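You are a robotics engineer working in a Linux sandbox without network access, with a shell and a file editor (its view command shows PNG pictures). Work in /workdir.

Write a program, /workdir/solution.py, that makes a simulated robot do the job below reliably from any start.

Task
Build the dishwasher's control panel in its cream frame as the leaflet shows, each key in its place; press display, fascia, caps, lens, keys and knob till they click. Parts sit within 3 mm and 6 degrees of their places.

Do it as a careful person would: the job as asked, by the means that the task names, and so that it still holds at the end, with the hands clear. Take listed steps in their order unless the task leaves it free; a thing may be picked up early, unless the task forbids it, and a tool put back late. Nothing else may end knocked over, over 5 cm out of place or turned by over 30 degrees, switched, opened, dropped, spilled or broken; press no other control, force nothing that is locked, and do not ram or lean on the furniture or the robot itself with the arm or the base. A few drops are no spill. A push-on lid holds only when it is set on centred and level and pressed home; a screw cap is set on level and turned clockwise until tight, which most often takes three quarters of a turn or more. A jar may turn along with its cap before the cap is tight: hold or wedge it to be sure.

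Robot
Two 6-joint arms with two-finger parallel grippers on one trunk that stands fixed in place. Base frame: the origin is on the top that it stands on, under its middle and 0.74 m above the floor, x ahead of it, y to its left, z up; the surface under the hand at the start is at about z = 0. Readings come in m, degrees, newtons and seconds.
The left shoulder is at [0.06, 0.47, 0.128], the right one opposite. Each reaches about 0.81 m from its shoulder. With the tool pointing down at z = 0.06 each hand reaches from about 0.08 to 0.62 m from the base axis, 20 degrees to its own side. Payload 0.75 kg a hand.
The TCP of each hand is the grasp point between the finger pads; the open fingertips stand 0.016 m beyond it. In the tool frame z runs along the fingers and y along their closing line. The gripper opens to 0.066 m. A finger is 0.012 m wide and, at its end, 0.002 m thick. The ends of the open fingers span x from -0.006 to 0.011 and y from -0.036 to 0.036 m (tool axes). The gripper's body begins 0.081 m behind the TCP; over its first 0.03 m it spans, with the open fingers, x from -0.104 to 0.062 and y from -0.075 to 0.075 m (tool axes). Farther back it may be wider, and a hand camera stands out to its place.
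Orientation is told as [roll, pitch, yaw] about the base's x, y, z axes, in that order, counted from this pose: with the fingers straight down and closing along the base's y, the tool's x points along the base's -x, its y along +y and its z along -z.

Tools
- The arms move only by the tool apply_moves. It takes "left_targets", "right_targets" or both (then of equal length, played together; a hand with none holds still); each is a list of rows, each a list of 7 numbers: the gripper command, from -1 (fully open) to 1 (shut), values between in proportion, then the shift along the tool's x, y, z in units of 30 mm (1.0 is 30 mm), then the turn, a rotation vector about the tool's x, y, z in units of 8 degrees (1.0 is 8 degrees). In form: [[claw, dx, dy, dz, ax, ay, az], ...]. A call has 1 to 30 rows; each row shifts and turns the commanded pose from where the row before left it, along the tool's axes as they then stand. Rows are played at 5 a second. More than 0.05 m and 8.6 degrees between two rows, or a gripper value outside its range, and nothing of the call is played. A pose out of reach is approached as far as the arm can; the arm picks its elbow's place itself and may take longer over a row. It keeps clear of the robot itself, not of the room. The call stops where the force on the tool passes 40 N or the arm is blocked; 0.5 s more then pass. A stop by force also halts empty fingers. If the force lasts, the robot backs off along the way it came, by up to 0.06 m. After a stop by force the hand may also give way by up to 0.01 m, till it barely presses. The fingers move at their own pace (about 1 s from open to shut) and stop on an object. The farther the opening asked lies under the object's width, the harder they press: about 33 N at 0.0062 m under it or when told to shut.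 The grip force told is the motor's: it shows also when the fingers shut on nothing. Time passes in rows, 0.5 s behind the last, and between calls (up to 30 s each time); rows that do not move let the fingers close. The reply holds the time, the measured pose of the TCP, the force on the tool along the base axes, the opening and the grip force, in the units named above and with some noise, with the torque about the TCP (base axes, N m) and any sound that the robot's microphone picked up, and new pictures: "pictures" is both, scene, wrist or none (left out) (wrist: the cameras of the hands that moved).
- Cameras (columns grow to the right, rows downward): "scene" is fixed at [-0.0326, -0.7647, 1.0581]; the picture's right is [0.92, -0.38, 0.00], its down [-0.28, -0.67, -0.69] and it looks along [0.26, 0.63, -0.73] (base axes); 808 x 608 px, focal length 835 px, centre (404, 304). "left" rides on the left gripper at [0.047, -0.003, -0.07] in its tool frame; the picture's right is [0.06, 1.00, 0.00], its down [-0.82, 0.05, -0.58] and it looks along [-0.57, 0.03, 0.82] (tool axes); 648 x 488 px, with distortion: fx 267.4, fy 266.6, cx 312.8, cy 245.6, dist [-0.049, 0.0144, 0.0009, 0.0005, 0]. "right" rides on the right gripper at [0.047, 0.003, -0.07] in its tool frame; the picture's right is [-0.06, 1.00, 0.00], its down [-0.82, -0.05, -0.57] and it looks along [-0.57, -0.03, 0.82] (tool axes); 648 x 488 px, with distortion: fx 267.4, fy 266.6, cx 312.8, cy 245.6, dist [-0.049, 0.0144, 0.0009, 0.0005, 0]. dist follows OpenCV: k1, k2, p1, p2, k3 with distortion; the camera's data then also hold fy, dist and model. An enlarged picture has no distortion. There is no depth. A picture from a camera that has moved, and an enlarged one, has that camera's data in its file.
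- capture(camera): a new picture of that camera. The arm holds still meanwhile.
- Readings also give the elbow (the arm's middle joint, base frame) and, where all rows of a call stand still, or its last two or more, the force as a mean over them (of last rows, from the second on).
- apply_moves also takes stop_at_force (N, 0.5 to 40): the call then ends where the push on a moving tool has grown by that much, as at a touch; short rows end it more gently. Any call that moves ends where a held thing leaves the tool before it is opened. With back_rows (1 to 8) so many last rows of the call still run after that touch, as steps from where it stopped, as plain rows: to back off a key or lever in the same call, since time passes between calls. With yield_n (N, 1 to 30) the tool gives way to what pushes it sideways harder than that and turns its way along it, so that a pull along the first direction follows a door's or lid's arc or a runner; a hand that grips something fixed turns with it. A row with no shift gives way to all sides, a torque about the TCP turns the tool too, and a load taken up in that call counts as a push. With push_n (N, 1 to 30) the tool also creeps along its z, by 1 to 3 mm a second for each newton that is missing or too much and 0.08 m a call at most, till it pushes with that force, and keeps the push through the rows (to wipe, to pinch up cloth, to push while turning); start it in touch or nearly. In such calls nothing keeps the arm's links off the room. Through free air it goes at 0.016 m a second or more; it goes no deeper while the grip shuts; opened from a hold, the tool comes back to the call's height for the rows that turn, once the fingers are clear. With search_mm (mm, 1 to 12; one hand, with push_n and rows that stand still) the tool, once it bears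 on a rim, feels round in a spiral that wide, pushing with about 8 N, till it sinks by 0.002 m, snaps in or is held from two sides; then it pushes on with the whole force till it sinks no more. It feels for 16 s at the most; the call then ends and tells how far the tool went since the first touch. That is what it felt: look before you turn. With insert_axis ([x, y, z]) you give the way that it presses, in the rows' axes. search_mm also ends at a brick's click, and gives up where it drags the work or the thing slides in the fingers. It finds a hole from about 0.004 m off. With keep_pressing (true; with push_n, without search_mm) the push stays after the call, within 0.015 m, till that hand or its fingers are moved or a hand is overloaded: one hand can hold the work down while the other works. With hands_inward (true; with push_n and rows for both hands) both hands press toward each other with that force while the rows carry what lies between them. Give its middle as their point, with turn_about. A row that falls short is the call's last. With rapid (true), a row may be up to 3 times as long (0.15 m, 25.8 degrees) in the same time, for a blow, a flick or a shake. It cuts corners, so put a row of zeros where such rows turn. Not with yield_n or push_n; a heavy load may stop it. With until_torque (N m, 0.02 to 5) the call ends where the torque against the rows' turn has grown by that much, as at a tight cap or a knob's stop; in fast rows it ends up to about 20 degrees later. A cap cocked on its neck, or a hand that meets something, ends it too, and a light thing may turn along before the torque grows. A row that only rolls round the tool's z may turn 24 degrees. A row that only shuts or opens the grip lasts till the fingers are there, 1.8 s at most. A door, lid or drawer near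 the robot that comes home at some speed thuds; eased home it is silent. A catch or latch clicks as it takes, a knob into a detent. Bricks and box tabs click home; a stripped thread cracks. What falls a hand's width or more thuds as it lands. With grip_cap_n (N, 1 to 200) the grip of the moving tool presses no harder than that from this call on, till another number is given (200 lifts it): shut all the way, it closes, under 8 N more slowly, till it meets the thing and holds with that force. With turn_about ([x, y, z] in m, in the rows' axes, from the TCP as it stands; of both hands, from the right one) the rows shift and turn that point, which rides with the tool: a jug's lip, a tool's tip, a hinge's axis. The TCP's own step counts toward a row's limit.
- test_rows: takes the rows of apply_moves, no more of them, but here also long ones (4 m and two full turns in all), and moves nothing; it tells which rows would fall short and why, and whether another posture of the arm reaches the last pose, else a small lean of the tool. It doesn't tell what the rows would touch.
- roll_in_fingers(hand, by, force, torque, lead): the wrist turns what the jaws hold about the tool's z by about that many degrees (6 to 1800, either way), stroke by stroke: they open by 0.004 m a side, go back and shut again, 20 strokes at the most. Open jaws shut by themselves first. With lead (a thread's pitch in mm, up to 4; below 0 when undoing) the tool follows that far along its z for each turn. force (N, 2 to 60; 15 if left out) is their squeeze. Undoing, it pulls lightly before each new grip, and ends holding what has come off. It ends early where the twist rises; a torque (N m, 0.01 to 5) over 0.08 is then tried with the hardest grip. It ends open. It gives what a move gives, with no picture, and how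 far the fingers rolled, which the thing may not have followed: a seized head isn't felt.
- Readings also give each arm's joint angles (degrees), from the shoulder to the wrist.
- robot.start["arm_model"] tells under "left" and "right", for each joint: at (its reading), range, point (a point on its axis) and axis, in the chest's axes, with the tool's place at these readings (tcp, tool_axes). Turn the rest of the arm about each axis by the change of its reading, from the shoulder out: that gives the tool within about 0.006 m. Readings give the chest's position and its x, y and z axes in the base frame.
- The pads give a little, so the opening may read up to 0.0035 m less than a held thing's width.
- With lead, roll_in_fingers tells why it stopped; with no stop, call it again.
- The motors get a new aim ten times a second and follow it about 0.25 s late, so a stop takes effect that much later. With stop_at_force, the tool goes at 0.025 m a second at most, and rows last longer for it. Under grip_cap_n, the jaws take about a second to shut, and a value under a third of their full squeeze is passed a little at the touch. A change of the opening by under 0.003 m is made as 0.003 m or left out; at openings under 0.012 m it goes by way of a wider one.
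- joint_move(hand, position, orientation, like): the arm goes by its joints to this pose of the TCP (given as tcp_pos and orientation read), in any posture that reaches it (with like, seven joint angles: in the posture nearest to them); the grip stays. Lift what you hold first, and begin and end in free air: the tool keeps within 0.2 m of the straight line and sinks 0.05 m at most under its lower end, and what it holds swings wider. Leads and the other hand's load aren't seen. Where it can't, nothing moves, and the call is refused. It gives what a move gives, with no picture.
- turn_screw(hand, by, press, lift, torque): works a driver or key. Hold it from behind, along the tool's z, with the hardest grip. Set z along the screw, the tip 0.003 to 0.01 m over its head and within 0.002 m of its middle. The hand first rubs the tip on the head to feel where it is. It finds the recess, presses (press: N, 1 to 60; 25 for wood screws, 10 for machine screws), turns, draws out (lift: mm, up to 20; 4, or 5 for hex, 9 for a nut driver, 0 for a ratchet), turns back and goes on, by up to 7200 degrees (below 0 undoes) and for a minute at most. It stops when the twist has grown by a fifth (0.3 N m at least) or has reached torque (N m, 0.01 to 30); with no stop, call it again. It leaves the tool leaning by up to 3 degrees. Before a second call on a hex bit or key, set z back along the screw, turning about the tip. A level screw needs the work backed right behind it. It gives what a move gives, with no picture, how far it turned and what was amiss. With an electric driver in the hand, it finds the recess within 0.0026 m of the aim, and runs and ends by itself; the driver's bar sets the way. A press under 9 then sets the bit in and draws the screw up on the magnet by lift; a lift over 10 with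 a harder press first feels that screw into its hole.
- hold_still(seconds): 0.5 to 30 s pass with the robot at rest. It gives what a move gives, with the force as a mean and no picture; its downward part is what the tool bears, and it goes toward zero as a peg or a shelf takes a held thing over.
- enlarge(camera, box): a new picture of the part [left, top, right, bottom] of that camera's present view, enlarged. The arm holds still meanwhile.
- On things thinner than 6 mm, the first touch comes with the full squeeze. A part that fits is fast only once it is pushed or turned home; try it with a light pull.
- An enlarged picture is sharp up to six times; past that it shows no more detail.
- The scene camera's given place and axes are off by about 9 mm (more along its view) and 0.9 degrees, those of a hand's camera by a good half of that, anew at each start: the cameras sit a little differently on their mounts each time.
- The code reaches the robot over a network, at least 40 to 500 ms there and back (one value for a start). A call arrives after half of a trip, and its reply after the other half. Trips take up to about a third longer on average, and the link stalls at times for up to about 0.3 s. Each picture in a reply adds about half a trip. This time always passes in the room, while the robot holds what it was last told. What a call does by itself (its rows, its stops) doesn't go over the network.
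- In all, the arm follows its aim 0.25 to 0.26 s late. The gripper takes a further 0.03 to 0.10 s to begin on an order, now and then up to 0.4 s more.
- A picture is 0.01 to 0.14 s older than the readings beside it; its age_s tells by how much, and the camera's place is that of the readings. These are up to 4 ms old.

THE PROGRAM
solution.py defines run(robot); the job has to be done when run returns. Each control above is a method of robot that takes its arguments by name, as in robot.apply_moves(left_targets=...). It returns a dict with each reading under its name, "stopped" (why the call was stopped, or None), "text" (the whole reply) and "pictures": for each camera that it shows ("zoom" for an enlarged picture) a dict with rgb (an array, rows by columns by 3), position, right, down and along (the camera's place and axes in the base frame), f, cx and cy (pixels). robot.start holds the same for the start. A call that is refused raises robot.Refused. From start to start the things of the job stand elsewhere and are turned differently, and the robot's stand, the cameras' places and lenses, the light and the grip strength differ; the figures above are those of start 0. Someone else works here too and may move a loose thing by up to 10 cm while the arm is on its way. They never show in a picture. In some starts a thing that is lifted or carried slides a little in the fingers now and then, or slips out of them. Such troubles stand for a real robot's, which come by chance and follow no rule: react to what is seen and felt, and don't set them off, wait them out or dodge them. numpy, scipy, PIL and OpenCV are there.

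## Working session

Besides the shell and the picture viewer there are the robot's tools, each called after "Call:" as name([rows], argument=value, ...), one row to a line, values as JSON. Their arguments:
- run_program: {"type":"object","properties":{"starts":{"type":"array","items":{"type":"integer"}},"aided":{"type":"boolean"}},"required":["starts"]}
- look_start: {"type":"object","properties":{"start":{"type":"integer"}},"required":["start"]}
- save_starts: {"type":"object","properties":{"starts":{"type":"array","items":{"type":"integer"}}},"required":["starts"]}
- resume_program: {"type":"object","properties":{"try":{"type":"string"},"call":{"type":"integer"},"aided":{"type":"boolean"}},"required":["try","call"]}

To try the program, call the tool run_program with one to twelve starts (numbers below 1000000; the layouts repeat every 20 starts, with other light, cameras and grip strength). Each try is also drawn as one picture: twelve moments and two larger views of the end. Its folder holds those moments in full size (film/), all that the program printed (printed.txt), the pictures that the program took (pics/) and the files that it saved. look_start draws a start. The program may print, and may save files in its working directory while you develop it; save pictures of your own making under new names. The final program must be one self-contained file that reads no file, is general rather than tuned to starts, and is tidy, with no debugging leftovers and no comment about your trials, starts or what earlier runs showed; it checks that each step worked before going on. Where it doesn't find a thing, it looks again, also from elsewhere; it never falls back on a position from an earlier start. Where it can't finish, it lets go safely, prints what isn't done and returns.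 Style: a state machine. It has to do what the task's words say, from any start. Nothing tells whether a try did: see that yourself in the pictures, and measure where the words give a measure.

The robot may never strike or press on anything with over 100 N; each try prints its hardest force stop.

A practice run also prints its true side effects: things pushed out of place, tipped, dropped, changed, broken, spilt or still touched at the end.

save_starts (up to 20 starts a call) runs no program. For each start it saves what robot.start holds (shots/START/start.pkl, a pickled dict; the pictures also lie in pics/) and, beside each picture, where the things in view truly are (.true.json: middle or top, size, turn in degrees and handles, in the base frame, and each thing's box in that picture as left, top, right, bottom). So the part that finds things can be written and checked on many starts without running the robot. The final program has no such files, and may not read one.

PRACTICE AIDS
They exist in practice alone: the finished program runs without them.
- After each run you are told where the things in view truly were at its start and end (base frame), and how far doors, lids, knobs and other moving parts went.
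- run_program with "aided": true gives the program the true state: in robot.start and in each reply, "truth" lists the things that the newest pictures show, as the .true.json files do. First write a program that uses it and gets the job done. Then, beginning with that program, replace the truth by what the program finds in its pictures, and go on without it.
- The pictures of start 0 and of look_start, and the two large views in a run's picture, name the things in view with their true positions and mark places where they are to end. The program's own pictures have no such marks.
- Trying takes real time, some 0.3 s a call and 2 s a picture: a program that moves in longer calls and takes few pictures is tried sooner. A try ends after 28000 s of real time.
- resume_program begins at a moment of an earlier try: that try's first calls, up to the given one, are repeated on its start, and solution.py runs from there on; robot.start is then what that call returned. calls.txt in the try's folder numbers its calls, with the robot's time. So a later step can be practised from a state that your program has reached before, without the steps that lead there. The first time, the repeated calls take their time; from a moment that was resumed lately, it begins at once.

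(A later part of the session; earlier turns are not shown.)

View /workdir/v/a.png

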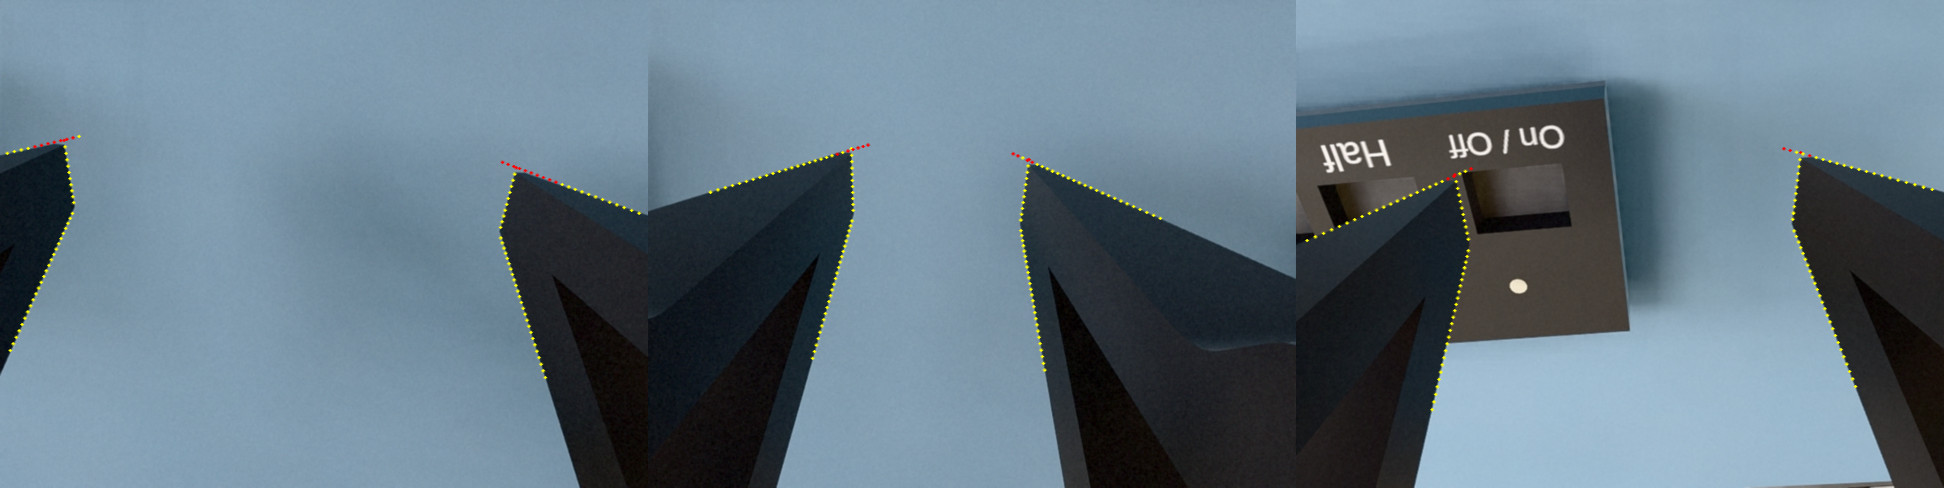

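```bash
cd /workdir && ls -la && cat src/a_head.py && cat src/b_vision.py
```

```text
total 148
drwxr-xr-x  8 agent agent  4096 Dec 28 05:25 .
drwxr-xr-x 22 root  root   4096 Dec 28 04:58 ..
-rw-r--r--  1 agent agent 13635 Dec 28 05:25 _built.py
-rw-r--r--  1 agent agent  1015 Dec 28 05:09 an2.py
-rw-r--r--  1 agent agent  1833 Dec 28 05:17 ba0.py
-rw-r--r--  1 agent agent  3875 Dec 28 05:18 ba1.py
-rw-r--r--  1 agent agent  2049 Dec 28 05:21 cal1.py
-rw-r--r--  1 agent agent  2123 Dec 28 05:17 dev.py
-rw-r--r--  1 agent agent  1551 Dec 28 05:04 ex1.py
-rw-r--r--  1 agent agent   772 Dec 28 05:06 ex2.py
-rw-r--r--  1 agent agent  2016 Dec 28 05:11 ex3.py
-rw-r--r--  1 agent agent  1290 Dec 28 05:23 ex4.py
-rw-r--r--  1 agent agent  2576 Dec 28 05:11 exlib.py
-rw-r--r--  1 agent agent  2277 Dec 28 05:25 fin1.py
-rw-r--r--  1 agent agent  1301 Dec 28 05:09 kin.py
-rw-r--r--  1 agent agent  5150 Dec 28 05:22 kitposes.pkl
-rw-r--r--  1 agent agent   678 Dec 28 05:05 m4.py
-rw-r--r--  1 agent agent   519 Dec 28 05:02 mont.py
-rw-r--r--  1 agent agent   401 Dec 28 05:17 or1.py
-rw-r--r--  1 agent agent  3161 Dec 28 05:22 params.json
drwxr-xr-x  2 agent agent  4096 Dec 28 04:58 pics
-rw-r--r--  1 agent agent  1242 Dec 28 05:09 plot.py
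-rw-r--r--  1 agent agent  5401 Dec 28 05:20 pm.py
-rw-r--r--  1 agent agent  1508 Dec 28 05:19 reinit.py
drwxr-xr-x  8 agent agent  4096 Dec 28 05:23 runs
-rw-r--r--  1 agent agent   501 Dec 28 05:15 sh.py
drwxr-xr-x 22 agent agent  4096 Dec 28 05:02 shots
-rw-r--r--  1 agent agent  3866 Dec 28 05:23 solution.py
drwxr-xr-x  2 agent agent  4096 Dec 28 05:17 src
drwxr-xr-x  3 agent agent  4096 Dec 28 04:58 start0
-rw-r--r--  1 agent agent   836 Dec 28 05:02 tab.py
drwxr-xr-x  2 agent agent  4096 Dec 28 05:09 v
"""Builds the dishwasher's control panel in its frame, in the leaflet's order."""
import math

import cv2
import numpy as np
from scipy.spatial import cKDTree
from scipy.spatial.transform import Rotation

# ---------------------------------------------------------------- geometry
# Lengths are in millimetres, poses are 4 x 4 matrices.


def rigid(rotation=None, shift=(0, 0, 0)):
    pose = np.eye(4)
    if rotation is not None:
        pose[:3, :3] = rotation
    pose[:3, 3] = shift
    return pose


def shifted(x=0.0, y=0.0, z=0.0):
    return rigid(None, (x, y, z))


def turned(axis, degrees):
    return rigid(Rotation.from_euler(axis, degrees, degrees=True).as_matrix())


def planar(x, y, z, yaw):
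    return shifted(x, y, z) @ turned('z', yaw)


def inverse(pose):
    return rigid(pose[:3, :3].T, -pose[:3, :3].T @ pose[:3, 3])


def carry(pose, points):
    return np.asarray(points, float) @ pose[:3, :3].T + pose[:3, 3]


def pose_of(twist):
    """The pose for a shift (mm) and a rotation vector (degrees)."""
    return rigid(Rotation.from_rotvec(twist[3:], degrees=True).as_matrix(), twist[:3])


def twist_of(pose):
    return np.r_[pose[:3, 3], Rotation.from_matrix(pose[:3, :3]).as_rotvec(degrees=True)]


def yaw_of(pose):
    return math.degrees(math.atan2(pose[1, 0] - pose[0, 1], pose[0, 0] + pose[1, 1]))


def tilt_of(pose):
    return math.degrees(math.acos(np.clip(pose[2, 2], -1, 1)))


def wrap(angle, period=360.0):
    return (angle + period / 2) % period - period / 2


def unit(vectors):
    vectors = np.asarray(vectors, float)
    return vectors / np.maximum(np.linalg.norm(vectors, axis=-1, keepdims=True), 1e-12)


# ---------------------------------------------------------------- edge models


class Shape:
    """A rigid thing as points along its edges, and the solids that may hide them."""

    def __init__(self, spacing=1.5):
        self.spacing = spacing
        self.rows = np.zeros((0, 14))   # point, tangent, rounding, two face normals, edge number
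        self.boxes, self.drums = [], []

    def _add(self, points, tangents, rounding=0.0, faces=((0, 0, 0), (0, 0, 0))):
        count = len(points)
        number = self.rows[-1, 13] + 1 if len(self.rows) else 0
        columns = [points, tangents, [rounding], faces[0], faces[1], [number]]
        rows = np.hstack([np.broadcast_to(c, (count, np.shape(c)[-1])) for c in columns])
        self.rows = np.vstack([self.rows, rows])

    def line(self, a, b, rounding=0.0, faces=((0, 0, 0), (0, 0, 0))):
        a, b = np.array(a, float), np.array(b, float)
        length = np.linalg.norm(b - a)
        count = max(1, int(length / self.spacing - 0.637))
        steps = (np.arange(count) + 1.0) / (count + 1)
        self._add(a + steps[:, None] * (b - a), (b - a) / length, rounding, faces)

    def rectangle(self, x, y, length, width, z):
        corners = [(x + i * length / 2, y + j * width / 2, z)
                   for i, j in ((-1, -1), (1, -1), (1, 1), (-1, 1))]
        for k in range(4):
            self.line(corners[k - 1], corners[k])

    def circle(self, x, y, radius, z):
        count = max(8, int(2 * math.pi * radius / self.spacing + 0.137))
        angle = np.arange(count) * 2 * math.pi / count
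        cos, sin, zero = np.cos(angle), np.sin(angle), np.zeros(count)
        self._add(np.c_[x + radius * cos, y + radius * sin, zero + z], np.c_[-sin, cos, zero])

    def solid(self, x, y, length, width, bottom, top):
        self.boxes.append([[x - length / 2, y - width / 2, bottom], [x + length / 2, y + width / 2, top]])

    def drum(self, x, y, radius, bottom, top):
        self.drums.append([x, y, radius, bottom, top])

    def block(self, x, y, length, width, bottom, top, rounding=0.0):
        """A box with its twelve edges; rounded edges count only where they form the outline."""
        middle = np.array([x, y, (bottom + top) / 2])
        half = np.array([length, width, top - bottom]) / 2 - rounding
        self.boxes.append([middle - half - 0.6 * rounding, middle + half + 0.6 * rounding])
        axes = np.eye(3)
        for k in range(3):
            for i, j in ((-1, -1), (1, -1), (1, 1), (-1, 1)):
                faces = (i * axes[k - 1], j * axes[k - 2])
                centre = middle + (faces[0] + faces[1]) * half
                self.line(centre - axes[k] * half, centre + axes[k] * half, rounding, faces)

    def include(self, other, pose=np.eye(4), edges=True):
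        """Takes in another shape that lies square to this one."""
        if edges:
            rows = other.rows.copy()
            rows[:, :3] = carry(pose, rows[:, :3])
            for k in (3, 7, 10):
                rows[:, k:k + 3] = rows[:, k:k + 3] @ pose[:3, :3].T
            rows[:, 13] += self.rows[-1, 13] + 1 if len(self.rows) else 0
            self.rows = np.vstack([self.rows, rows])
        self.boxes += [np.sort(carry(pose, box), axis=0) for box in other.boxes]
        for x, y, radius, bottom, top in other.drums:
            foot = carry(pose, (x, y, bottom))
            self.drum(foot[0], foot[1], radius, foot[2], foot[2] + top - bottom)
        return self

    def hides(self, points, eye, margin=-0.06):
        """Which points a solid, grown by the margin, hides from the eye."""
        ray = eye - points
        ray[np.abs(ray) < 1e-9] = 1e-9
        hidden = np.zeros(len(points), bool)
        if self.boxes:
            boxes = np.array(self.boxes)
            low = (boxes[None, :, 0] - margin - points[:, None]) / ray[:, None]
            high = (boxes[None, :, 1] + margin - points[:, None]) / ray[:, None]
            enter = np.maximum(np.minimum(low, high).max(2), 0)
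            leave = np.minimum(np.maximum(low, high).min(2), 1)
            hidden |= (enter < leave).any(1)
        for x, y, radius, bottom, top in self.drums:
            span = np.sort((np.array([bottom - margin, top + margin]) - points[:, 2:]) / ray[:, 2:], 1)
            enter, leave = np.maximum(span[:, 0], 0), np.minimum(span[:, 1], 1)
            offset = points[:, :2] - (x, y)
            nearest = -(offset * ray[:, :2]).sum(1) / (ray[:, :2] ** 2).sum(1)
            nearest = np.clip(nearest, enter, leave)
            gap = np.linalg.norm(offset + nearest[:, None] * ray[:, :2], axis=1)
            hidden |= (enter < leave) & (gap < radius + margin)
        return hidden

    def outline(self, eye):
        """All edge points as the eye would see them, and which of them it does see."""
        points, tangents, rounding = self.rows[:, :3], self.rows[:, 3:6], self.rows[:, 6]
        first, second = self.rows[:, 7:10], self.rows[:, 10:13]
        ray = eye - points
        outward = unit(np.cross(tangents, ray))
        outward *= np.sign((outward * (first + second)).sum(1))[:, None]
        points = points + rounding[:, None] * outward
        seen = (rounding == 0) | ((ray * first).sum(1) * (ray * second).sum(1) < 0)
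        return points, seen & ~self.hides(points, eye)


# ---------------------------------------------------------------- pictures


class Picture:
    """One picture as an ideal pinhole view, with the camera's pose as the robot reads it."""

    def __init__(self, data):
        axes = np.array([data['right'], data['down'], data['along']], float).T
        self.pose = rigid(Rotation.from_matrix(axes).as_matrix(), 1000 * np.array(data['position']))
        self.focal = float(data['f'])
        self.centre = np.array([data['cx'], data['cy']], float) - 0.5
        rgb = np.ascontiguousarray(data['rgb'])
        if 'dist' in data:
            lens = np.array([[self.focal, 0, self.centre[0]], [0, data['fy'], self.centre[1]], [0, 0, 1]])
            ideal = lens.copy()
            ideal[1, 1] = self.focal
            rgb = cv2.undistort(rgb, lens, np.array(data['dist'], float), None, ideal)
        self.rgb = cv2.GaussianBlur(rgb.astype(np.float32), (0, 0), 0.6)
        self.size = np.array(rgb.shape[1::-1])
        self.free = np.ones(rgb.shape[:2], np.uint8)    # 0 where the fingers are in the way

    def project(self, points):
        """Pixels of points that are given in the camera's axes."""
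        return self.centre + self.focal * points[..., :2] / np.maximum(points[..., 2:], 1.0)

    def shows(self, pixels, border=4):
        inside = ((pixels >= border) & (pixels <= self.size - 1 - border)).all(-1)
        index = np.clip(np.round(pixels), 0, self.size - 1).astype(int)
        return inside & (self.free[index[..., 1], index[..., 0]] > 0)

    def colours(self, pixels):
        pixels = np.asarray(pixels, np.float32)
        return cv2.remap(self.rgb, pixels, None, cv2.INTER_LINEAR, borderMode=cv2.BORDER_REPLICATE)

    def contrast(self, pixels, normals, reach):
        """The colour gradient across each edge point, from -reach to reach pixels."""
        across = np.arange(-reach - 2, reach + 3)[None, :, None] * normals[:, None]
        along = normals[:, None, ::-1] * (1, -1)
        profile = sum(self.colours(pixels[:, None] + across + k * along) for k in (-3, -1.5, 0, 1.5, 3)) / 5
        return np.linalg.norm(profile[:, 2:] - profile[:, :-2], axis=2) / 2


class Trace:
    """The visible edge points of a shape in one picture, and the picture's edges near them."""

    def __init__(self, picture, shape, pose, reach, blockers=()):
        self.picture = picture
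        view = inverse(picture.pose) @ pose
        eye = inverse(view)[:3, 3]
        points, seen = shape.outline(eye)
        ahead = carry(view, points)
        pixels = picture.project(ahead)
        seen &= (ahead[:, 2] > 20) & picture.shows(pixels)
        for other, other_pose in blockers:
            into = inverse(other_pose) @ pose
            seen[seen] = ~other.hides(carry(into, points[seen]), carry(into, eye), 0.7)
        along = picture.project(carry(view, points + 0.1 * shape.rows[:, 3:6])) - pixels
        seen &= np.linalg.norm(along, axis=1) > 0.025 * picture.focal / np.maximum(ahead[:, 2], 1)
        normals = unit(along)[:, ::-1] * (1, -1)
        index = np.flatnonzero(seen)
        index = index[~self._crowded(pixels[index], normals[index], shape.rows[index, 13])]
        self.index, self.points = index, points[index]
        self.pixels, self.normals = pixels[index], normals[index]
        self.offsets = self.strengths = np.zeros((len(index), 1))
        if len(index):
            self._search(reach)

    @staticmethod
    def _crowded(pixels, normals, edges):
        """Points whose edge runs too close to another one to be told from it."""
        crowded = np.zeros(len(pixels), bool)
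        if len(pixels) > 1:
            a, b = cKDTree(pixels).query_pairs(7.0, output_type='ndarray').T
            parallel = np.abs((normals[a] * normals[b]).sum(1)) > 0.9
            close = np.abs(((pixels[a] - pixels[b]) * normals[a]).sum(1)) < 2.2
            clash = parallel & close & (edges[a] != edges[b])
            crowded[a[clash]] = crowded[b[clash]] = True
        return crowded

    def _search(self, reach):
        gradient = self.picture.contrast(self.pixels, self.normals, reach)
        left, middle, right = gradient[:, :-2], gradient[:, 1:-1], gradient[:, 2:]
        peak = (middle >= left) & (middle > right) & (middle > 1.5)
        self.strengths = np.where(peak, middle, 0)
        bend = np.minimum(left - 2 * middle + right, -1e-6)
        self.offsets = np.arange(-reach, reach + 1) + np.clip(0.5 * (left - right) / bend, -0.5, 0.5)

    def misses(self, pose, spread, points=None):
        """Each point's distance (pixels) from its likeliest picture edge, its weight and its slopes."""
        points = self.points if points is None else points
        view = inverse(self.picture.pose) @ pose
        ahead = carry(view, points)
        moved = ((self.picture.project(ahead) - self.pixels) * self.normals).sum(1)
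        gaps = moved[:, None] - self.offsets
        merit = np.sqrt(self.strengths) * np.exp(-0.5 * np.minimum((gaps / (1.5 * spread)) ** 2, 50))
        rows, best = np.arange(len(points)), merit.argmax(1)
        miss, strength = gaps[rows, best], self.strengths[rows, best]
        weight = np.minimum(strength / 6, 1) * np.maximum(1 - (miss / (3 * spread)) ** 2, 0) ** 2
        push = np.c_[self.normals, -(self.normals * ahead[:, :2]).sum(1) / ahead[:, 2]]
        push = (push * self.picture.focal / ahead[:, 2:]) @ view[:3, :3]
        return miss, weight, np.c_[push, np.radians(np.cross(points, push))]


class Fit:
    """Lays a shape's edges on those of the pictures, held near a guess by its uncertainty."""

    def __init__(self, pictures, shape, guess, doubt, reaches=(8, 4, 3), blockers=(), start=None):
        self.pose = guess if start is None else start
        prior = np.diag(1 / np.square(doubt)) if np.ndim(doubt) == 1 else np.linalg.inv(doubt)
        for reach in reaches:
            self.traces = [Trace(p, shape, self.pose, reach, blockers) for p in pictures]
            for spread in np.maximum(reach * np.array([0.5, 0.35, 0.25, 0.18]), 0.6):
                parts = [trace.misses(self.pose, spread) for trace in self.traces]
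                miss, weight, slopes = (np.concatenate(column) for column in zip(*parts))
                weighted = slopes.T * weight / max(spread, 1.5) ** 2
                information = weighted @ slopes + prior
                pull = weighted @ miss + prior @ twist_of(inverse(guess) @ self.pose)
                self.pose = self.pose @ pose_of(-np.linalg.solve(information, pull))
        self.covariance = np.linalg.inv(information)
        self.count = len(miss)
        self.hits = (weight > 0.1) & (np.abs(miss) < 1.0)
        self.share = float(self.hits.mean()) if self.count else 0.0
```

```bash
cd /workdir && cat dev.py kin.py exlib.py && cat pm.py && cat cal1.py && cat fin1.py
```

```text
import glob,pickle,sys,os
def load_src(upto=None):
    code=''.join(open(f).read() for f in sorted(glob.glob('/workdir/src/*.py')) if upto is None or os.path.basename(f)[0]<=upto)
    open('/workdir/_built.py','w').write(code)
load_src()
from _built import *
def draw(pic,items,scale=1,gam=0.75,spread=0.7):
    im=(255*(np.clip(pic.rgb,0,255)/255.)**gam).astype('uint8')[:,:,::-1].copy()
    im[pic.free==0]=(im[pic.free==0]*0.6+np.array([60,0,40])).astype('uint8')
    if scale!=1: im=cv2.resize(im,None,fx=scale,fy=scale,interpolation=cv2.INTER_CUBIC)
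    for it in items:
        sh,pose=it[:2]
        t=Trace(pic,sh,pose,3,it[2] if len(it)>2 else ())
        if not len(t.index): continue
        m,w,_=t.misses(pose,spread)
        for p,mm,ww in zip(t.pixels,m,w):
            cv2.circle(im,tuple(int(v) for v in ((p+0.5)*scale-0.5)*16),16,(0,255,255) if ww>0.1 and abs(mm)<1 else (0,0,255),-1,cv2.LINE_AA,4)
    return im
def sheet(ims,name='v/a.png',c=3,labels=None):
    H=max(i.shape[0] for i in ims);W=max(i.shape[1] for i in ims); out=[]
    for k,i in enumerate(ims):
        o=np.zeros((H,W,3),np.uint8);o[:i.shape[0],:i.shape[1]]=i
        if labels: cv2.putText(o,str(labels[k]),(5,18),0,0.55,(255,255,0),2)
        out.append(o)
    c=min(c,len(out))
    while len(out)%c: out.append(out[0]*0)
    cv2.imwrite('/workdir/'+name,np.vstack([np.hstack(out[i:i+c]) for i in range(0,len(out),c)]))
def ortho(pic,pose,x0,x1,y0,y1,z,res=6,grid=10):
    xs=np.arange(x0,x1,1/res);ys=np.arange(y1,y0,-1/res)
    X,Y=np.meshgrid(xs,ys);P=np.dstack([X,Y,X*0+z])
    uv=pic.project(carry(inverse(pic.pose)@pose,P))
    im=pic.colours(uv)*pic.shows(uv,0)[...,None]
    im=(255*(np.clip(im,0,255)/255.)**0.7).astype('uint8')[:,:,::-1].copy()
    if grid:
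        for x in np.arange(np.ceil(x0/grid)*grid,x1,grid):
            u=int(round((x-x0)*res));im[::3,u]=(0,255,255);cv2.putText(im,'%g'%x,(u+2,12),0,0.4,(0,0,255))
        for y in np.arange(np.ceil(y0/grid)*grid,y1,grid):
            v=min(int(round((y1-y)*res)),im.shape[0]-1);im[v,::3]=(0,255,255);cv2.putText(im,'%g'%y,(2,v-2),0,0.4,(0,0,255))
    return im
import numpy as np
from scipy.spatial.transform import Rotation as Rot
R0=np.diag([-1.,1,-1])
def ori(r,p,y): return Rot.from_euler('xyz',[r,p,y],degrees=True).as_matrix()@R0
def T(R,p):
    M=np.eye(4);M[:3,:3]=R;M[:3,3]=p;return M
class Kin:
    def __init__(s,start,h):
        m=start['arm_model'][h]; idx=[0,1,3,4,5,6]
        c=np.array([0,0,0.128])
        s.at=np.radians(np.array(m['at'])[idx]); s.pt=np.array(m['point'])[idx]+c; s.ax=np.array(m['axis'])[idx]
        s.ax/=np.linalg.norm(s.ax,axis=1)[:,None]
        s.T0=T(Rot.from_matrix(np.array(m['tool_axes']).T).as_matrix(),np.array(m['tcp'])+c)
    def fk(s,q,jac=False):
        M=np.eye(4);A=[];P=[]
        for i in range(6):
            A.append(M[:3,:3]@s.ax[i]);P.append(M[:3,:3]@s.pt[i]+M[:3,3])
            R=Rot.from_rotvec(s.ax[i]*(q[i]-s.at[i])).as_matrix()
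            M=M@T(R,s.pt[i]-R@s.pt[i])
        M=M@s.T0
        if not jac: return M
        A=np.array(A);P=np.array(P)
        return M,np.vstack([np.cross(A,M[:3,3]-P).T,A.T])
    def ik(s,M,q):
        q=np.array(q,float)
        for i in range(30):
            F,J=s.fk(q,True)
            e=np.r_[M[:3,3]-F[:3,3],Rot.from_matrix(M[:3,:3]@F[:3,:3].T).as_rotvec()]
            q+=np.linalg.solve(J,e)
            if np.abs(e).max()<1e-8: break
        return q
import numpy as np, pickle, math
from PIL import Image
from scipy.spatial.transform import Rotation as Rot
R0=np.diag([-1.,1,-1])
def ori(r,p,y): return Rot.from_euler('xyz',[r,p,y],degrees=True).as_matrix()@R0
class X:
    def __init__(s,robot):
        s.r=robot; s.last=robot.start; s.claw={'left':-1,'right':-1}; s.log=[]; s.n=0
    def call(s,name,**k):
        r=getattr(s.r,name)(**k); s.n+=1
        if 'left_tcp_pos' in r: s.last=r
        s.log.append((s.n,name,k,{a:b for a,b in r.items() if a!='pictures'}))
        return r
    def pose(s,h): return np.array(s.last[h+'_tcp_pos']),ori(*s.last[h+'_orientation'])
    def rows(s,h,p,R,step=0.03,astep=7):
        p0,Ra=s.pose(h); p=np.array(p,float)
        rv=Rot.from_matrix(Ra.T@R).as_rotvec(degrees=True)
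        n=int(max(1,math.ceil(np.linalg.norm(p-p0)/step),math.ceil(np.linalg.norm(rv)/astep)))
        out=[];Rc=Ra
        for i in range(n):
            out.append([s.claw[h]]+list(Rc.T@(p-p0)/n/0.03)+list(rv/n/8))
            Rc=Rc@Rot.from_rotvec(rv/n,degrees=True).as_matrix()
        return [[float(v) for v in r] for r in out]
    def go(s,h,p,R,step=0.03,**k):
        rows=s.rows(h,p,R,step)
        while rows:
            r=s.call('apply_moves',**{h+'_targets':rows[:30]},**k); rows=rows[30:]
        print(s.n,'go',h,np.round(p,4),'->',r[h+'_tcp_pos'],r[h+'_orientation'],r[h+'_force'],r['stopped'])
        return r
    def zoomat(s,h,P,size,cam):
        d=np.array(P)-cam['position']; z=d@cam['along']
        u=cam['cx']+cam['f']*(d@cam['right'])/z; v=cam['cy']+cam['f']*(d@cam['down'])/z
        w=size*cam['f']/z/2; hh=w*0.753
        H,W=cam['rgb'].shape[:2]
        u=min(max(u,w),W-w);v=min(max(v,hh),H-hh)
        r=s.call('enlarge',camera=h,box=[int(max(0,u-w)),int(max(0,v-hh)),int(min(W,u+w)),int(min(H,v+hh))])
        print(s.n,'zoom',h,P,size,r['text'])
        return r
    def save(s): pickle.dump(s.log,open('log.pkl','wb'))
def shot(x,h,tg,yaw,pitch=0,roll=0,dist=0.14,zooms=(),name=''):
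    # place the camera so that tg lies a bit above the fingertips in the picture
    R=Rot.from_euler('z',yaw,degrees=True).as_matrix()@ori(roll,pitch,0)
    cam=np.array([0.047,0,-0.07]); d=np.array([-0.15,0,0.99])
    p=np.array(tg)-R@(cam+d*dist)
    p0,_=x.pose(h)
    x.go(h,p,R)
    r=x.call('hold_still',seconds=1.5)
    r=x.call('capture',camera=h); cam=r['pictures'][h]; pics=[cam]
    for t,sz in zooms: pics.append(x.zoomat(h,t,sz,cam)['pictures']['zoom'])
    x.shots.append(dict(hand=h,name=name,pics=pics,read={k:v for k,v in x.last.items() if k!='pictures'}))
X.shots=[]
from dev import *
P0=dict(
 f_L=320,f_W=58,f_H=22,f_wall=3,f_notch=18,f_floor=3,f_pin=137.5,f_pout=143.5,f_pH=22,f_end=157,f_r1=40,f_r2=120,f_r3=35,f_r4=111,f_rw=4,f_rH=8,
 b_L=270,b_W=46,b_T=1.6,b_h1x=-129,b_h2x=58.5,b_hy=-17,b_hr=2.5,b_gx=-74,b_gy=14,b_gL=102,b_gW=15,b_gl=97,b_gw=10,b_gH=4,
 b_dx=18,b_dy=2,b_dL=60,b_dW=27,b_dl=55,b_dw=22,b_dH=4,b_s1=-118,b_s2=-88,b_s3=-62,b_s4=-36,b_s5=70,b_sy=-9,b_sw=8,b_sH=4,b_cx=70,b_cy=11,b_cL=16,b_cW=12,b_cH=2,b_ex=110,b_ew=14,b_eH=7,
 a_L=279,a_W=58,a_H=16,a_B=8,a_M=11,a_k1=-118,a_k2=-88,a_k3=-62,a_k4=-36,a_k5=70,a_ky=-9,a_kL=20.6,a_kW=14.6,a_kF=11,a_d1=-115,a_d2=-88.5,a_d3=-62,a_d4=-35,a_dy=13,a_dr=2,a_dz=16,
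 a_lx=18,a_ly=2,a_lL=66.6,a_lW=30.6,a_lF=11,a_wL=58,a_wW=22,a_bx=110,a_br=16,a_bH=20,a_hr=5,
 k_L=20,k_W=14,k_H=14,k_r=1,k_B=5,k_bL=20,k_bW=14,
 d_L=56,d_W=22,d_H=11,d_B=3,g_L=96,g_W=9,g_H=8,l_L=66,l_W=30,l_H=9,c_L=20,c_W=58,c_H=17,c_B=8,c_r=1.5,r_R=22.3,r_r=17.2,r_H=6,n_R=16.8,n_H=18,kit_L=860,kit_W=320)
def frame(p):
    s=Shape();L,W,H,w,n=p['f_L']/2,p['f_W']/2,p['f_H'],p['f_wall'],p['f_notch']
    for i in (-1,1):
        s.line((i*L,-W,H),(i*L,W,H)); s.line((i*p['f_end'],-W+w,H),(i*p['f_end'],W-w,H))
        s.solid(i*(L+p['f_end'])/2,0,L-p['f_end'],2*W,0,H)
        for x in (p['f_pin'],p['f_pout']): s.line((i*x,-W+w,p['f_pH']),(i*x,W-w,p['f_pH']))
        s.solid(i*(p['f_pin']+p['f_pout'])/2,0,p['f_pout']-p['f_pin'],2*W-2*w,0,p['f_pH'])
        for r in ((p['f_r1'],p['f_r2']) if i>0 else (p['f_r3'],p['f_r4'])):
            s.solid(i*r,0,p['f_rw'],2*W-2*w,0,p['f_rH'])
            for k in (-1,1): s.line((i*r+k*p['f_rw']/2,-W+w,p['f_rH']),(i*r+k*p['f_rw']/2,W-w,p['f_rH']))
        for j in (-1,1):
            s.solid(i*(L+n)/2,j*(W-w/2),L-n,w,0,H)
            s.line((i*n,j*W,H),(i*L,j*W,H)); s.line((i*n,j*(W-w),H),(i*p['f_pin'],j*(W-w),H)); s.line((i*p['f_pout'],j*(W-w),H),(i*p['f_end'],j*(W-w),H))
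            s.line((i*n,j*W,p['f_floor']),(i*n,j*W,H));s.line((i*n,j*(W-w),p['f_floor']),(i*n,j*(W-w),H)); s.line((i*n,j*W,H),(i*n,j*(W-w),H))
        s.line((-n,i*W,p['f_floor']),(n,i*W,p['f_floor'])); s.line((-125,i*W,0),(125,i*W,0))
    s.solid(0,0,2*L,2*W,0,p['f_floor'])
    return s
def rim(s,x,y,L,W,l,w,z0,z1):
    s.rectangle(x,y,L,W,z1);s.rectangle(x,y,l,w,z1)
    for i in (-1,1):
        s.solid(x+i*(L+l)/4,y,(L-l)/2,W,z0,z1); s.solid(x,y+i*(W+w)/4,L,(W-w)/2,z0,z1)
def pcb(p):
    s=Shape();T=p['b_T']
    s.block(0,0,p['b_L'],p['b_W'],0,T)
    for x in (p['b_h1x'],p['b_h2x']): s.circle(x,p['b_hy'],p['b_hr'],T)
    for k in 'gd':
        q=lambda a:p['b_'+k+a]
        rim(s,q('x'),q('y'),q('L'),q('W'),q('l'),q('w'),T,T+q('H'))
    for k in '12345':
        s.rectangle(p['b_s'+k],p['b_sy'],p['b_sw'],p['b_sw'],T+p['b_sH']); s.solid(p['b_s'+k],p['b_sy'],p['b_sw'],p['b_sw'],T,T+p['b_sH']); s.drum(p['b_s'+k],p['b_sy'],1.8,T,T+10)
    s.rectangle(p['b_cx'],p['b_cy'],p['b_cL'],p['b_cW'],T+p['b_cH']);s.solid(p['b_cx'],p['b_cy'],p['b_cL'],p['b_cW'],T,T+p['b_cH'])
    s.rectangle(p['b_ex'],0,p['b_ew'],p['b_ew'],T+p['b_eH']);s.solid(p['b_ex'],0,p['b_ew'],p['b_ew'],T,T+p['b_eH']);s.drum(p['b_ex'],0,3,T,40)
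    s.drum(88,12,4,T,T+9);s.drum(90,-13,3,T,T+7)
    return s
def fascia(p):
    s=Shape();H=p['a_H']
    s.block(0,0,p['a_L'],p['a_W'],p['a_B'],H)
    for k in '12345': s.rectangle(p['a_k'+k],p['a_ky'],p['a_kL'],p['a_kW'],H)
    for k in '1234': s.circle(p['a_d'+k],p['a_dy'],p['a_dr'],p['a_dz'])
    s.rectangle(p['a_lx'],p['a_ly'],p['a_lL'],p['a_lW'],H)
    s.circle(p['a_bx'],0,p['a_br'],p['a_bH']);s.circle(p['a_bx'],0,p['a_hr'],p['a_bH']);s.drum(p['a_bx'],0,p['a_br'],H,p['a_bH'])
    return s
def window(p):
    s=Shape();H=p['a_H']
    s.rectangle(p['a_lx'],p['a_ly'],p['a_wL'],p['a_wW'],p['a_lF'])
    s.rectangle(p['a_lx'],p['a_ly'],p['a_lL'],p['a_lW'],p['a_lF'])
    for i in (-1,1):
        s.solid(p['a_lx']+i*(p['a_lL']/2+10),0,20,58,p['a_lF'],H);s.solid(p['a_lx'],p['a_ly']+i*(p['a_lW']/2+6),100,12,p['a_lF'],H)
    s.line((-139,-p['a_W']/2,p['a_M']),(139,-p['a_W']/2,p['a_M']))
    return s
def kpock(p):
    s=Shape();H=p['a_H']
    for k in '12345':
        x=p['a_k'+k]
        s.rectangle(x,p['a_ky'],p['a_kL'],p['a_kW'],p['a_kF'])
        for i in (-1,1):
            s.solid(x+i*(p['a_kL']/2+2.5),0,5,58,p['a_kF'],H);s.solid(x,p['a_ky']+i*(p['a_kW']/2+6),30,12,p['a_kF'],H)
    return s
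def one(f):
    def g(p):
        s=Shape(); f(s,p); return s
    return g
key=one(lambda s,p:(s.block(0,0,p['k_L'],p['k_W'],p['k_B']-2,p['k_H'],p['k_r']),s.rectangle(0,0,p['k_bL'],p['k_bW'],0),s.solid(0,0,p['k_bL'],p['k_bW'],0,p['k_B'])))
disp=one(lambda s,p:s.block(0,0,p['d_L'],p['d_W'],p['d_B'],p['d_H']))
guide=one(lambda s,p:(s.block(0,0,p['g_L'],p['g_W'],0,p['g_H']),[s.drum(x,0,2.5,8,12) for x in (-40,-13.3,13.3,40)]))
lens=one(lambda s,p:s.block(0,0,p['l_L'],p['l_W'],0,p['l_H']))
cap=one(lambda s,p:s.block(0,0,p['c_L'],p['c_W'],p['c_B'],p['c_H'],p['c_r']))
ring=one(lambda s,p:(s.circle(0,0,p['r_R'],p['r_H']),s.circle(0,0,p['r_r'],p['r_H'])))
knob=one(lambda s,p:s.circle(0,0,p['n_R'],p['n_H']))
def kit(p):
    s=Shape(5);s.rectangle(0,85,p['kit_L'],p['kit_W'],0);return s
OBJ=[(frame,(0,0,0)),(pcb,(-220,130,8)),(fascia,(220,130,0)),(window,(220,130,0)),(kpock,(220,130,0))]+[(key,(u,45,0)) for u in (205,255,305,355,405)]+[(disp,(-235,45,0)),(guide,(-345,45,0)),(lens,(-300,203,0)),(cap,(-395,130,0)),(cap,(395,130,0)),(ring,(200,207,0)),(knob,(290,207,0)),(kit,(0,0,0))]
from dev import *
from kin import Kin,ori,T
from scipy.optimize import least_squares
S=pickle.load(open('runs/006_start0/shots.pkl','rb'));K=pickle.load(open('kitposes.pkl','rb'))
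st=pickle.load(open('shots/0/start.pkl','rb'))
KIT=planar(278,85,22,-90)
np.set_printoptions(linewidth=200,suppress=True,precision=2)
for h in ('left','right'):
    k=Kin(st,h); D=[]
    def fk(q):
        M=k.fk(q);M[:3,3]*=1000;return M
    for i,s in enumerate(S):
        if s['hand']!=h: continue
        p=Picture(s['pics'][0]); true=KIT@inverse(K[i])@p.pose
        tool=rigid(ori(*s['read'][h+'_orientation']),1000*np.array(s['read'][h+'_tcp_pos']))
        q=np.radians(np.array(s['read'][h+'_joint angles'])[[0,1,3,4,5,6]])
        D.append((i,q,p.pose,true,inverse(tool)@p.pose,tool))
    M=D[0][4]; print(h,'mount',twist_of(M),np.std([twist_of(inverse(M)@d[4]) for d in D],0), 'fk-tool',np.std([twist_of(inverse(fk(d[1]))@d[5]) for d in D],0))
    def feats(q):
        F,J=k.fk(q,True); return J[2]/0.4   # gravity lever at the TCP
    def res(x,mode):
        out=[]
        for i,q,read,true,_,_ in D:
            dq=np.radians(x[:6]+(x[12:18]*feats(q) if mode else 0))
            pred=fk(q+dq)@inverse(fk(q))@read@pose_of(x[6:12])
            out.append(twist_of(inverse(pred)@true)*[1,1,1,3,3,3])
        return np.r_[np.ravel(out),x[:6]/10,x[6:12]/[20,20,20,3,3,3],x[12:]/10]
    for mode in (0,1):
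        r=least_squares(res,np.zeros(18),args=(mode,),loss='soft_l1'); print(mode,r.x); e=r.fun[:-18].reshape(-1,6)/[1,1,1,3,3,3]; print('rms',e.std(0))
    for d,ee in zip(D,e): print(d[0],np.degrees(d[1]).round(),ee)
    if len(sys.argv)>1:
        r=least_squares(res,np.zeros(18),args=(1,),loss='cauchy'); x=r.x
        for i,q,read,true,_,_ in D:
            pred=fk(q+np.radians(x[:6]+x[12:18]*feats(q)))@inverse(fk(q))@read@pose_of(x[6:12])
            e=twist_of(inverse(pred)@true)
            if np.abs(e[3:]).max()>0.7 or np.abs(e[:3]).max()>3: K[i]=read@inverse(pred)@KIT; print('reset',i)
        pickle.dump(K,open('kitposes.pkl','wb'))
from dev import *
from kin import ori
from scipy.optimize import least_squares
np.set_printoptions(linewidth=200,suppress=True,precision=3)
S=pickle.load(open('runs/007_start0/shots.pkl','rb'))[:10]
CAL={'left':[3.6,2.5,-3.6,0.55,-0.2,-0.53],'right':[-5.23,-2.6,7.15,-0.14,0.5,0.7]}
def fing(p,w):
    s=Shape(1.0);g,t,a,a2,b,c,xa=p
    for i in (-1,1):
        A=np.array([xa,i*(w/2+g),16]);B=np.array([xa-12,i*(w/2+g),16]);A2=A+(0,i*t,0)
        s.line(A,B); s.line(B,B+np.array([-a,i*a2,-1])*25); s.line(A2,A2+np.array([b,i*c,-1])*22)
    return s
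D=[]
for s in S:
    h=s['hand'];p=Picture(s['pics'][0]);z=Picture(s['pics'][1])
    tool=rigid(ori(*s['read'][h+'_orientation']),1000*np.array(s['read'][h+'_tcp_pos']))
    M=inverse(tool)@p.pose; print(h,twist_of(M),twist_of(inverse(p.pose)@z.pose))
    D.append((h,z,M,s['read'][h+'_opening']*1000))
Mh={h:[d[2] for d in D if d[0]==h][0] for h in CAL}
x=np.r_[0,2,0.27,0.0,0.3,0.33,6,np.zeros(12)]
def pose(x,h,z):
    k=7+6*(h=='right'); return z.pose@inverse(Mh[h]@pose_of(CAL[h])@pose_of(x[k:k+6]))
for reach in (25,15,8,4,3):
    TR=[(h,z,w,Trace(z,fing(x[:7],w),pose(x,h,z),reach)) for h,z,M,w in D if w>5]
    for sp in np.maximum(reach*np.array([0.5,0.3,0.2]),0.6):
        base=[t.misses(pose(x,h,z),sp) for h,z,w,t in TR]
        def proj(x): return np.concatenate([(z.project(carry(inverse(z.pose)@pose(x,h,z),fing(x[:7],w).rows[t.index,:3] if len(fing(x[:7],w).rows)>t.index.max() else t.points))*t.normals).sum(1) for h,z,w,t in TR])
        def model(x): 
            return np.concatenate([(z.project(carry(inverse(z.pose)@pose(x,h,z),fing(x[:7],w).rows[t.index,:3]))*t.normals).sum(1) for h,z,w,t in TR])
        base=[t.misses(pose(x,h,z),sp,fing(x[:7],w).rows[t.index,:3]) for h,z,w,t in TR]
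        m=np.concatenate([b[0] for b in base]);w_=np.concatenate([b[1] for b in base]);m0=model(x)
        J=np.array([(model(x+1e-5*e)-m0)/1e-5 for e in np.eye(19)]).T
        pr=1/np.r_[2,1,.2,.1,.2,.2,0.01,[3,3,3,.1,.1,.3]*2]**2; x0=np.r_[0,2,0.27,0.0,0.3,0.33,6,np.zeros(12)]
        x=x-np.linalg.solve((J.T*w_)@J+np.diag(pr),J.T@(w_*m)+pr*(x-x0))
        break
    print(reach,x,np.sqrt((w_*m*m).sum()/w_.sum()),(w_>0.1).mean())
sheet([draw(z,[(fing(x[:7],w),pose(x,h,z))]) for h,z,M,w in [D[0],D[2],D[6]]])
```

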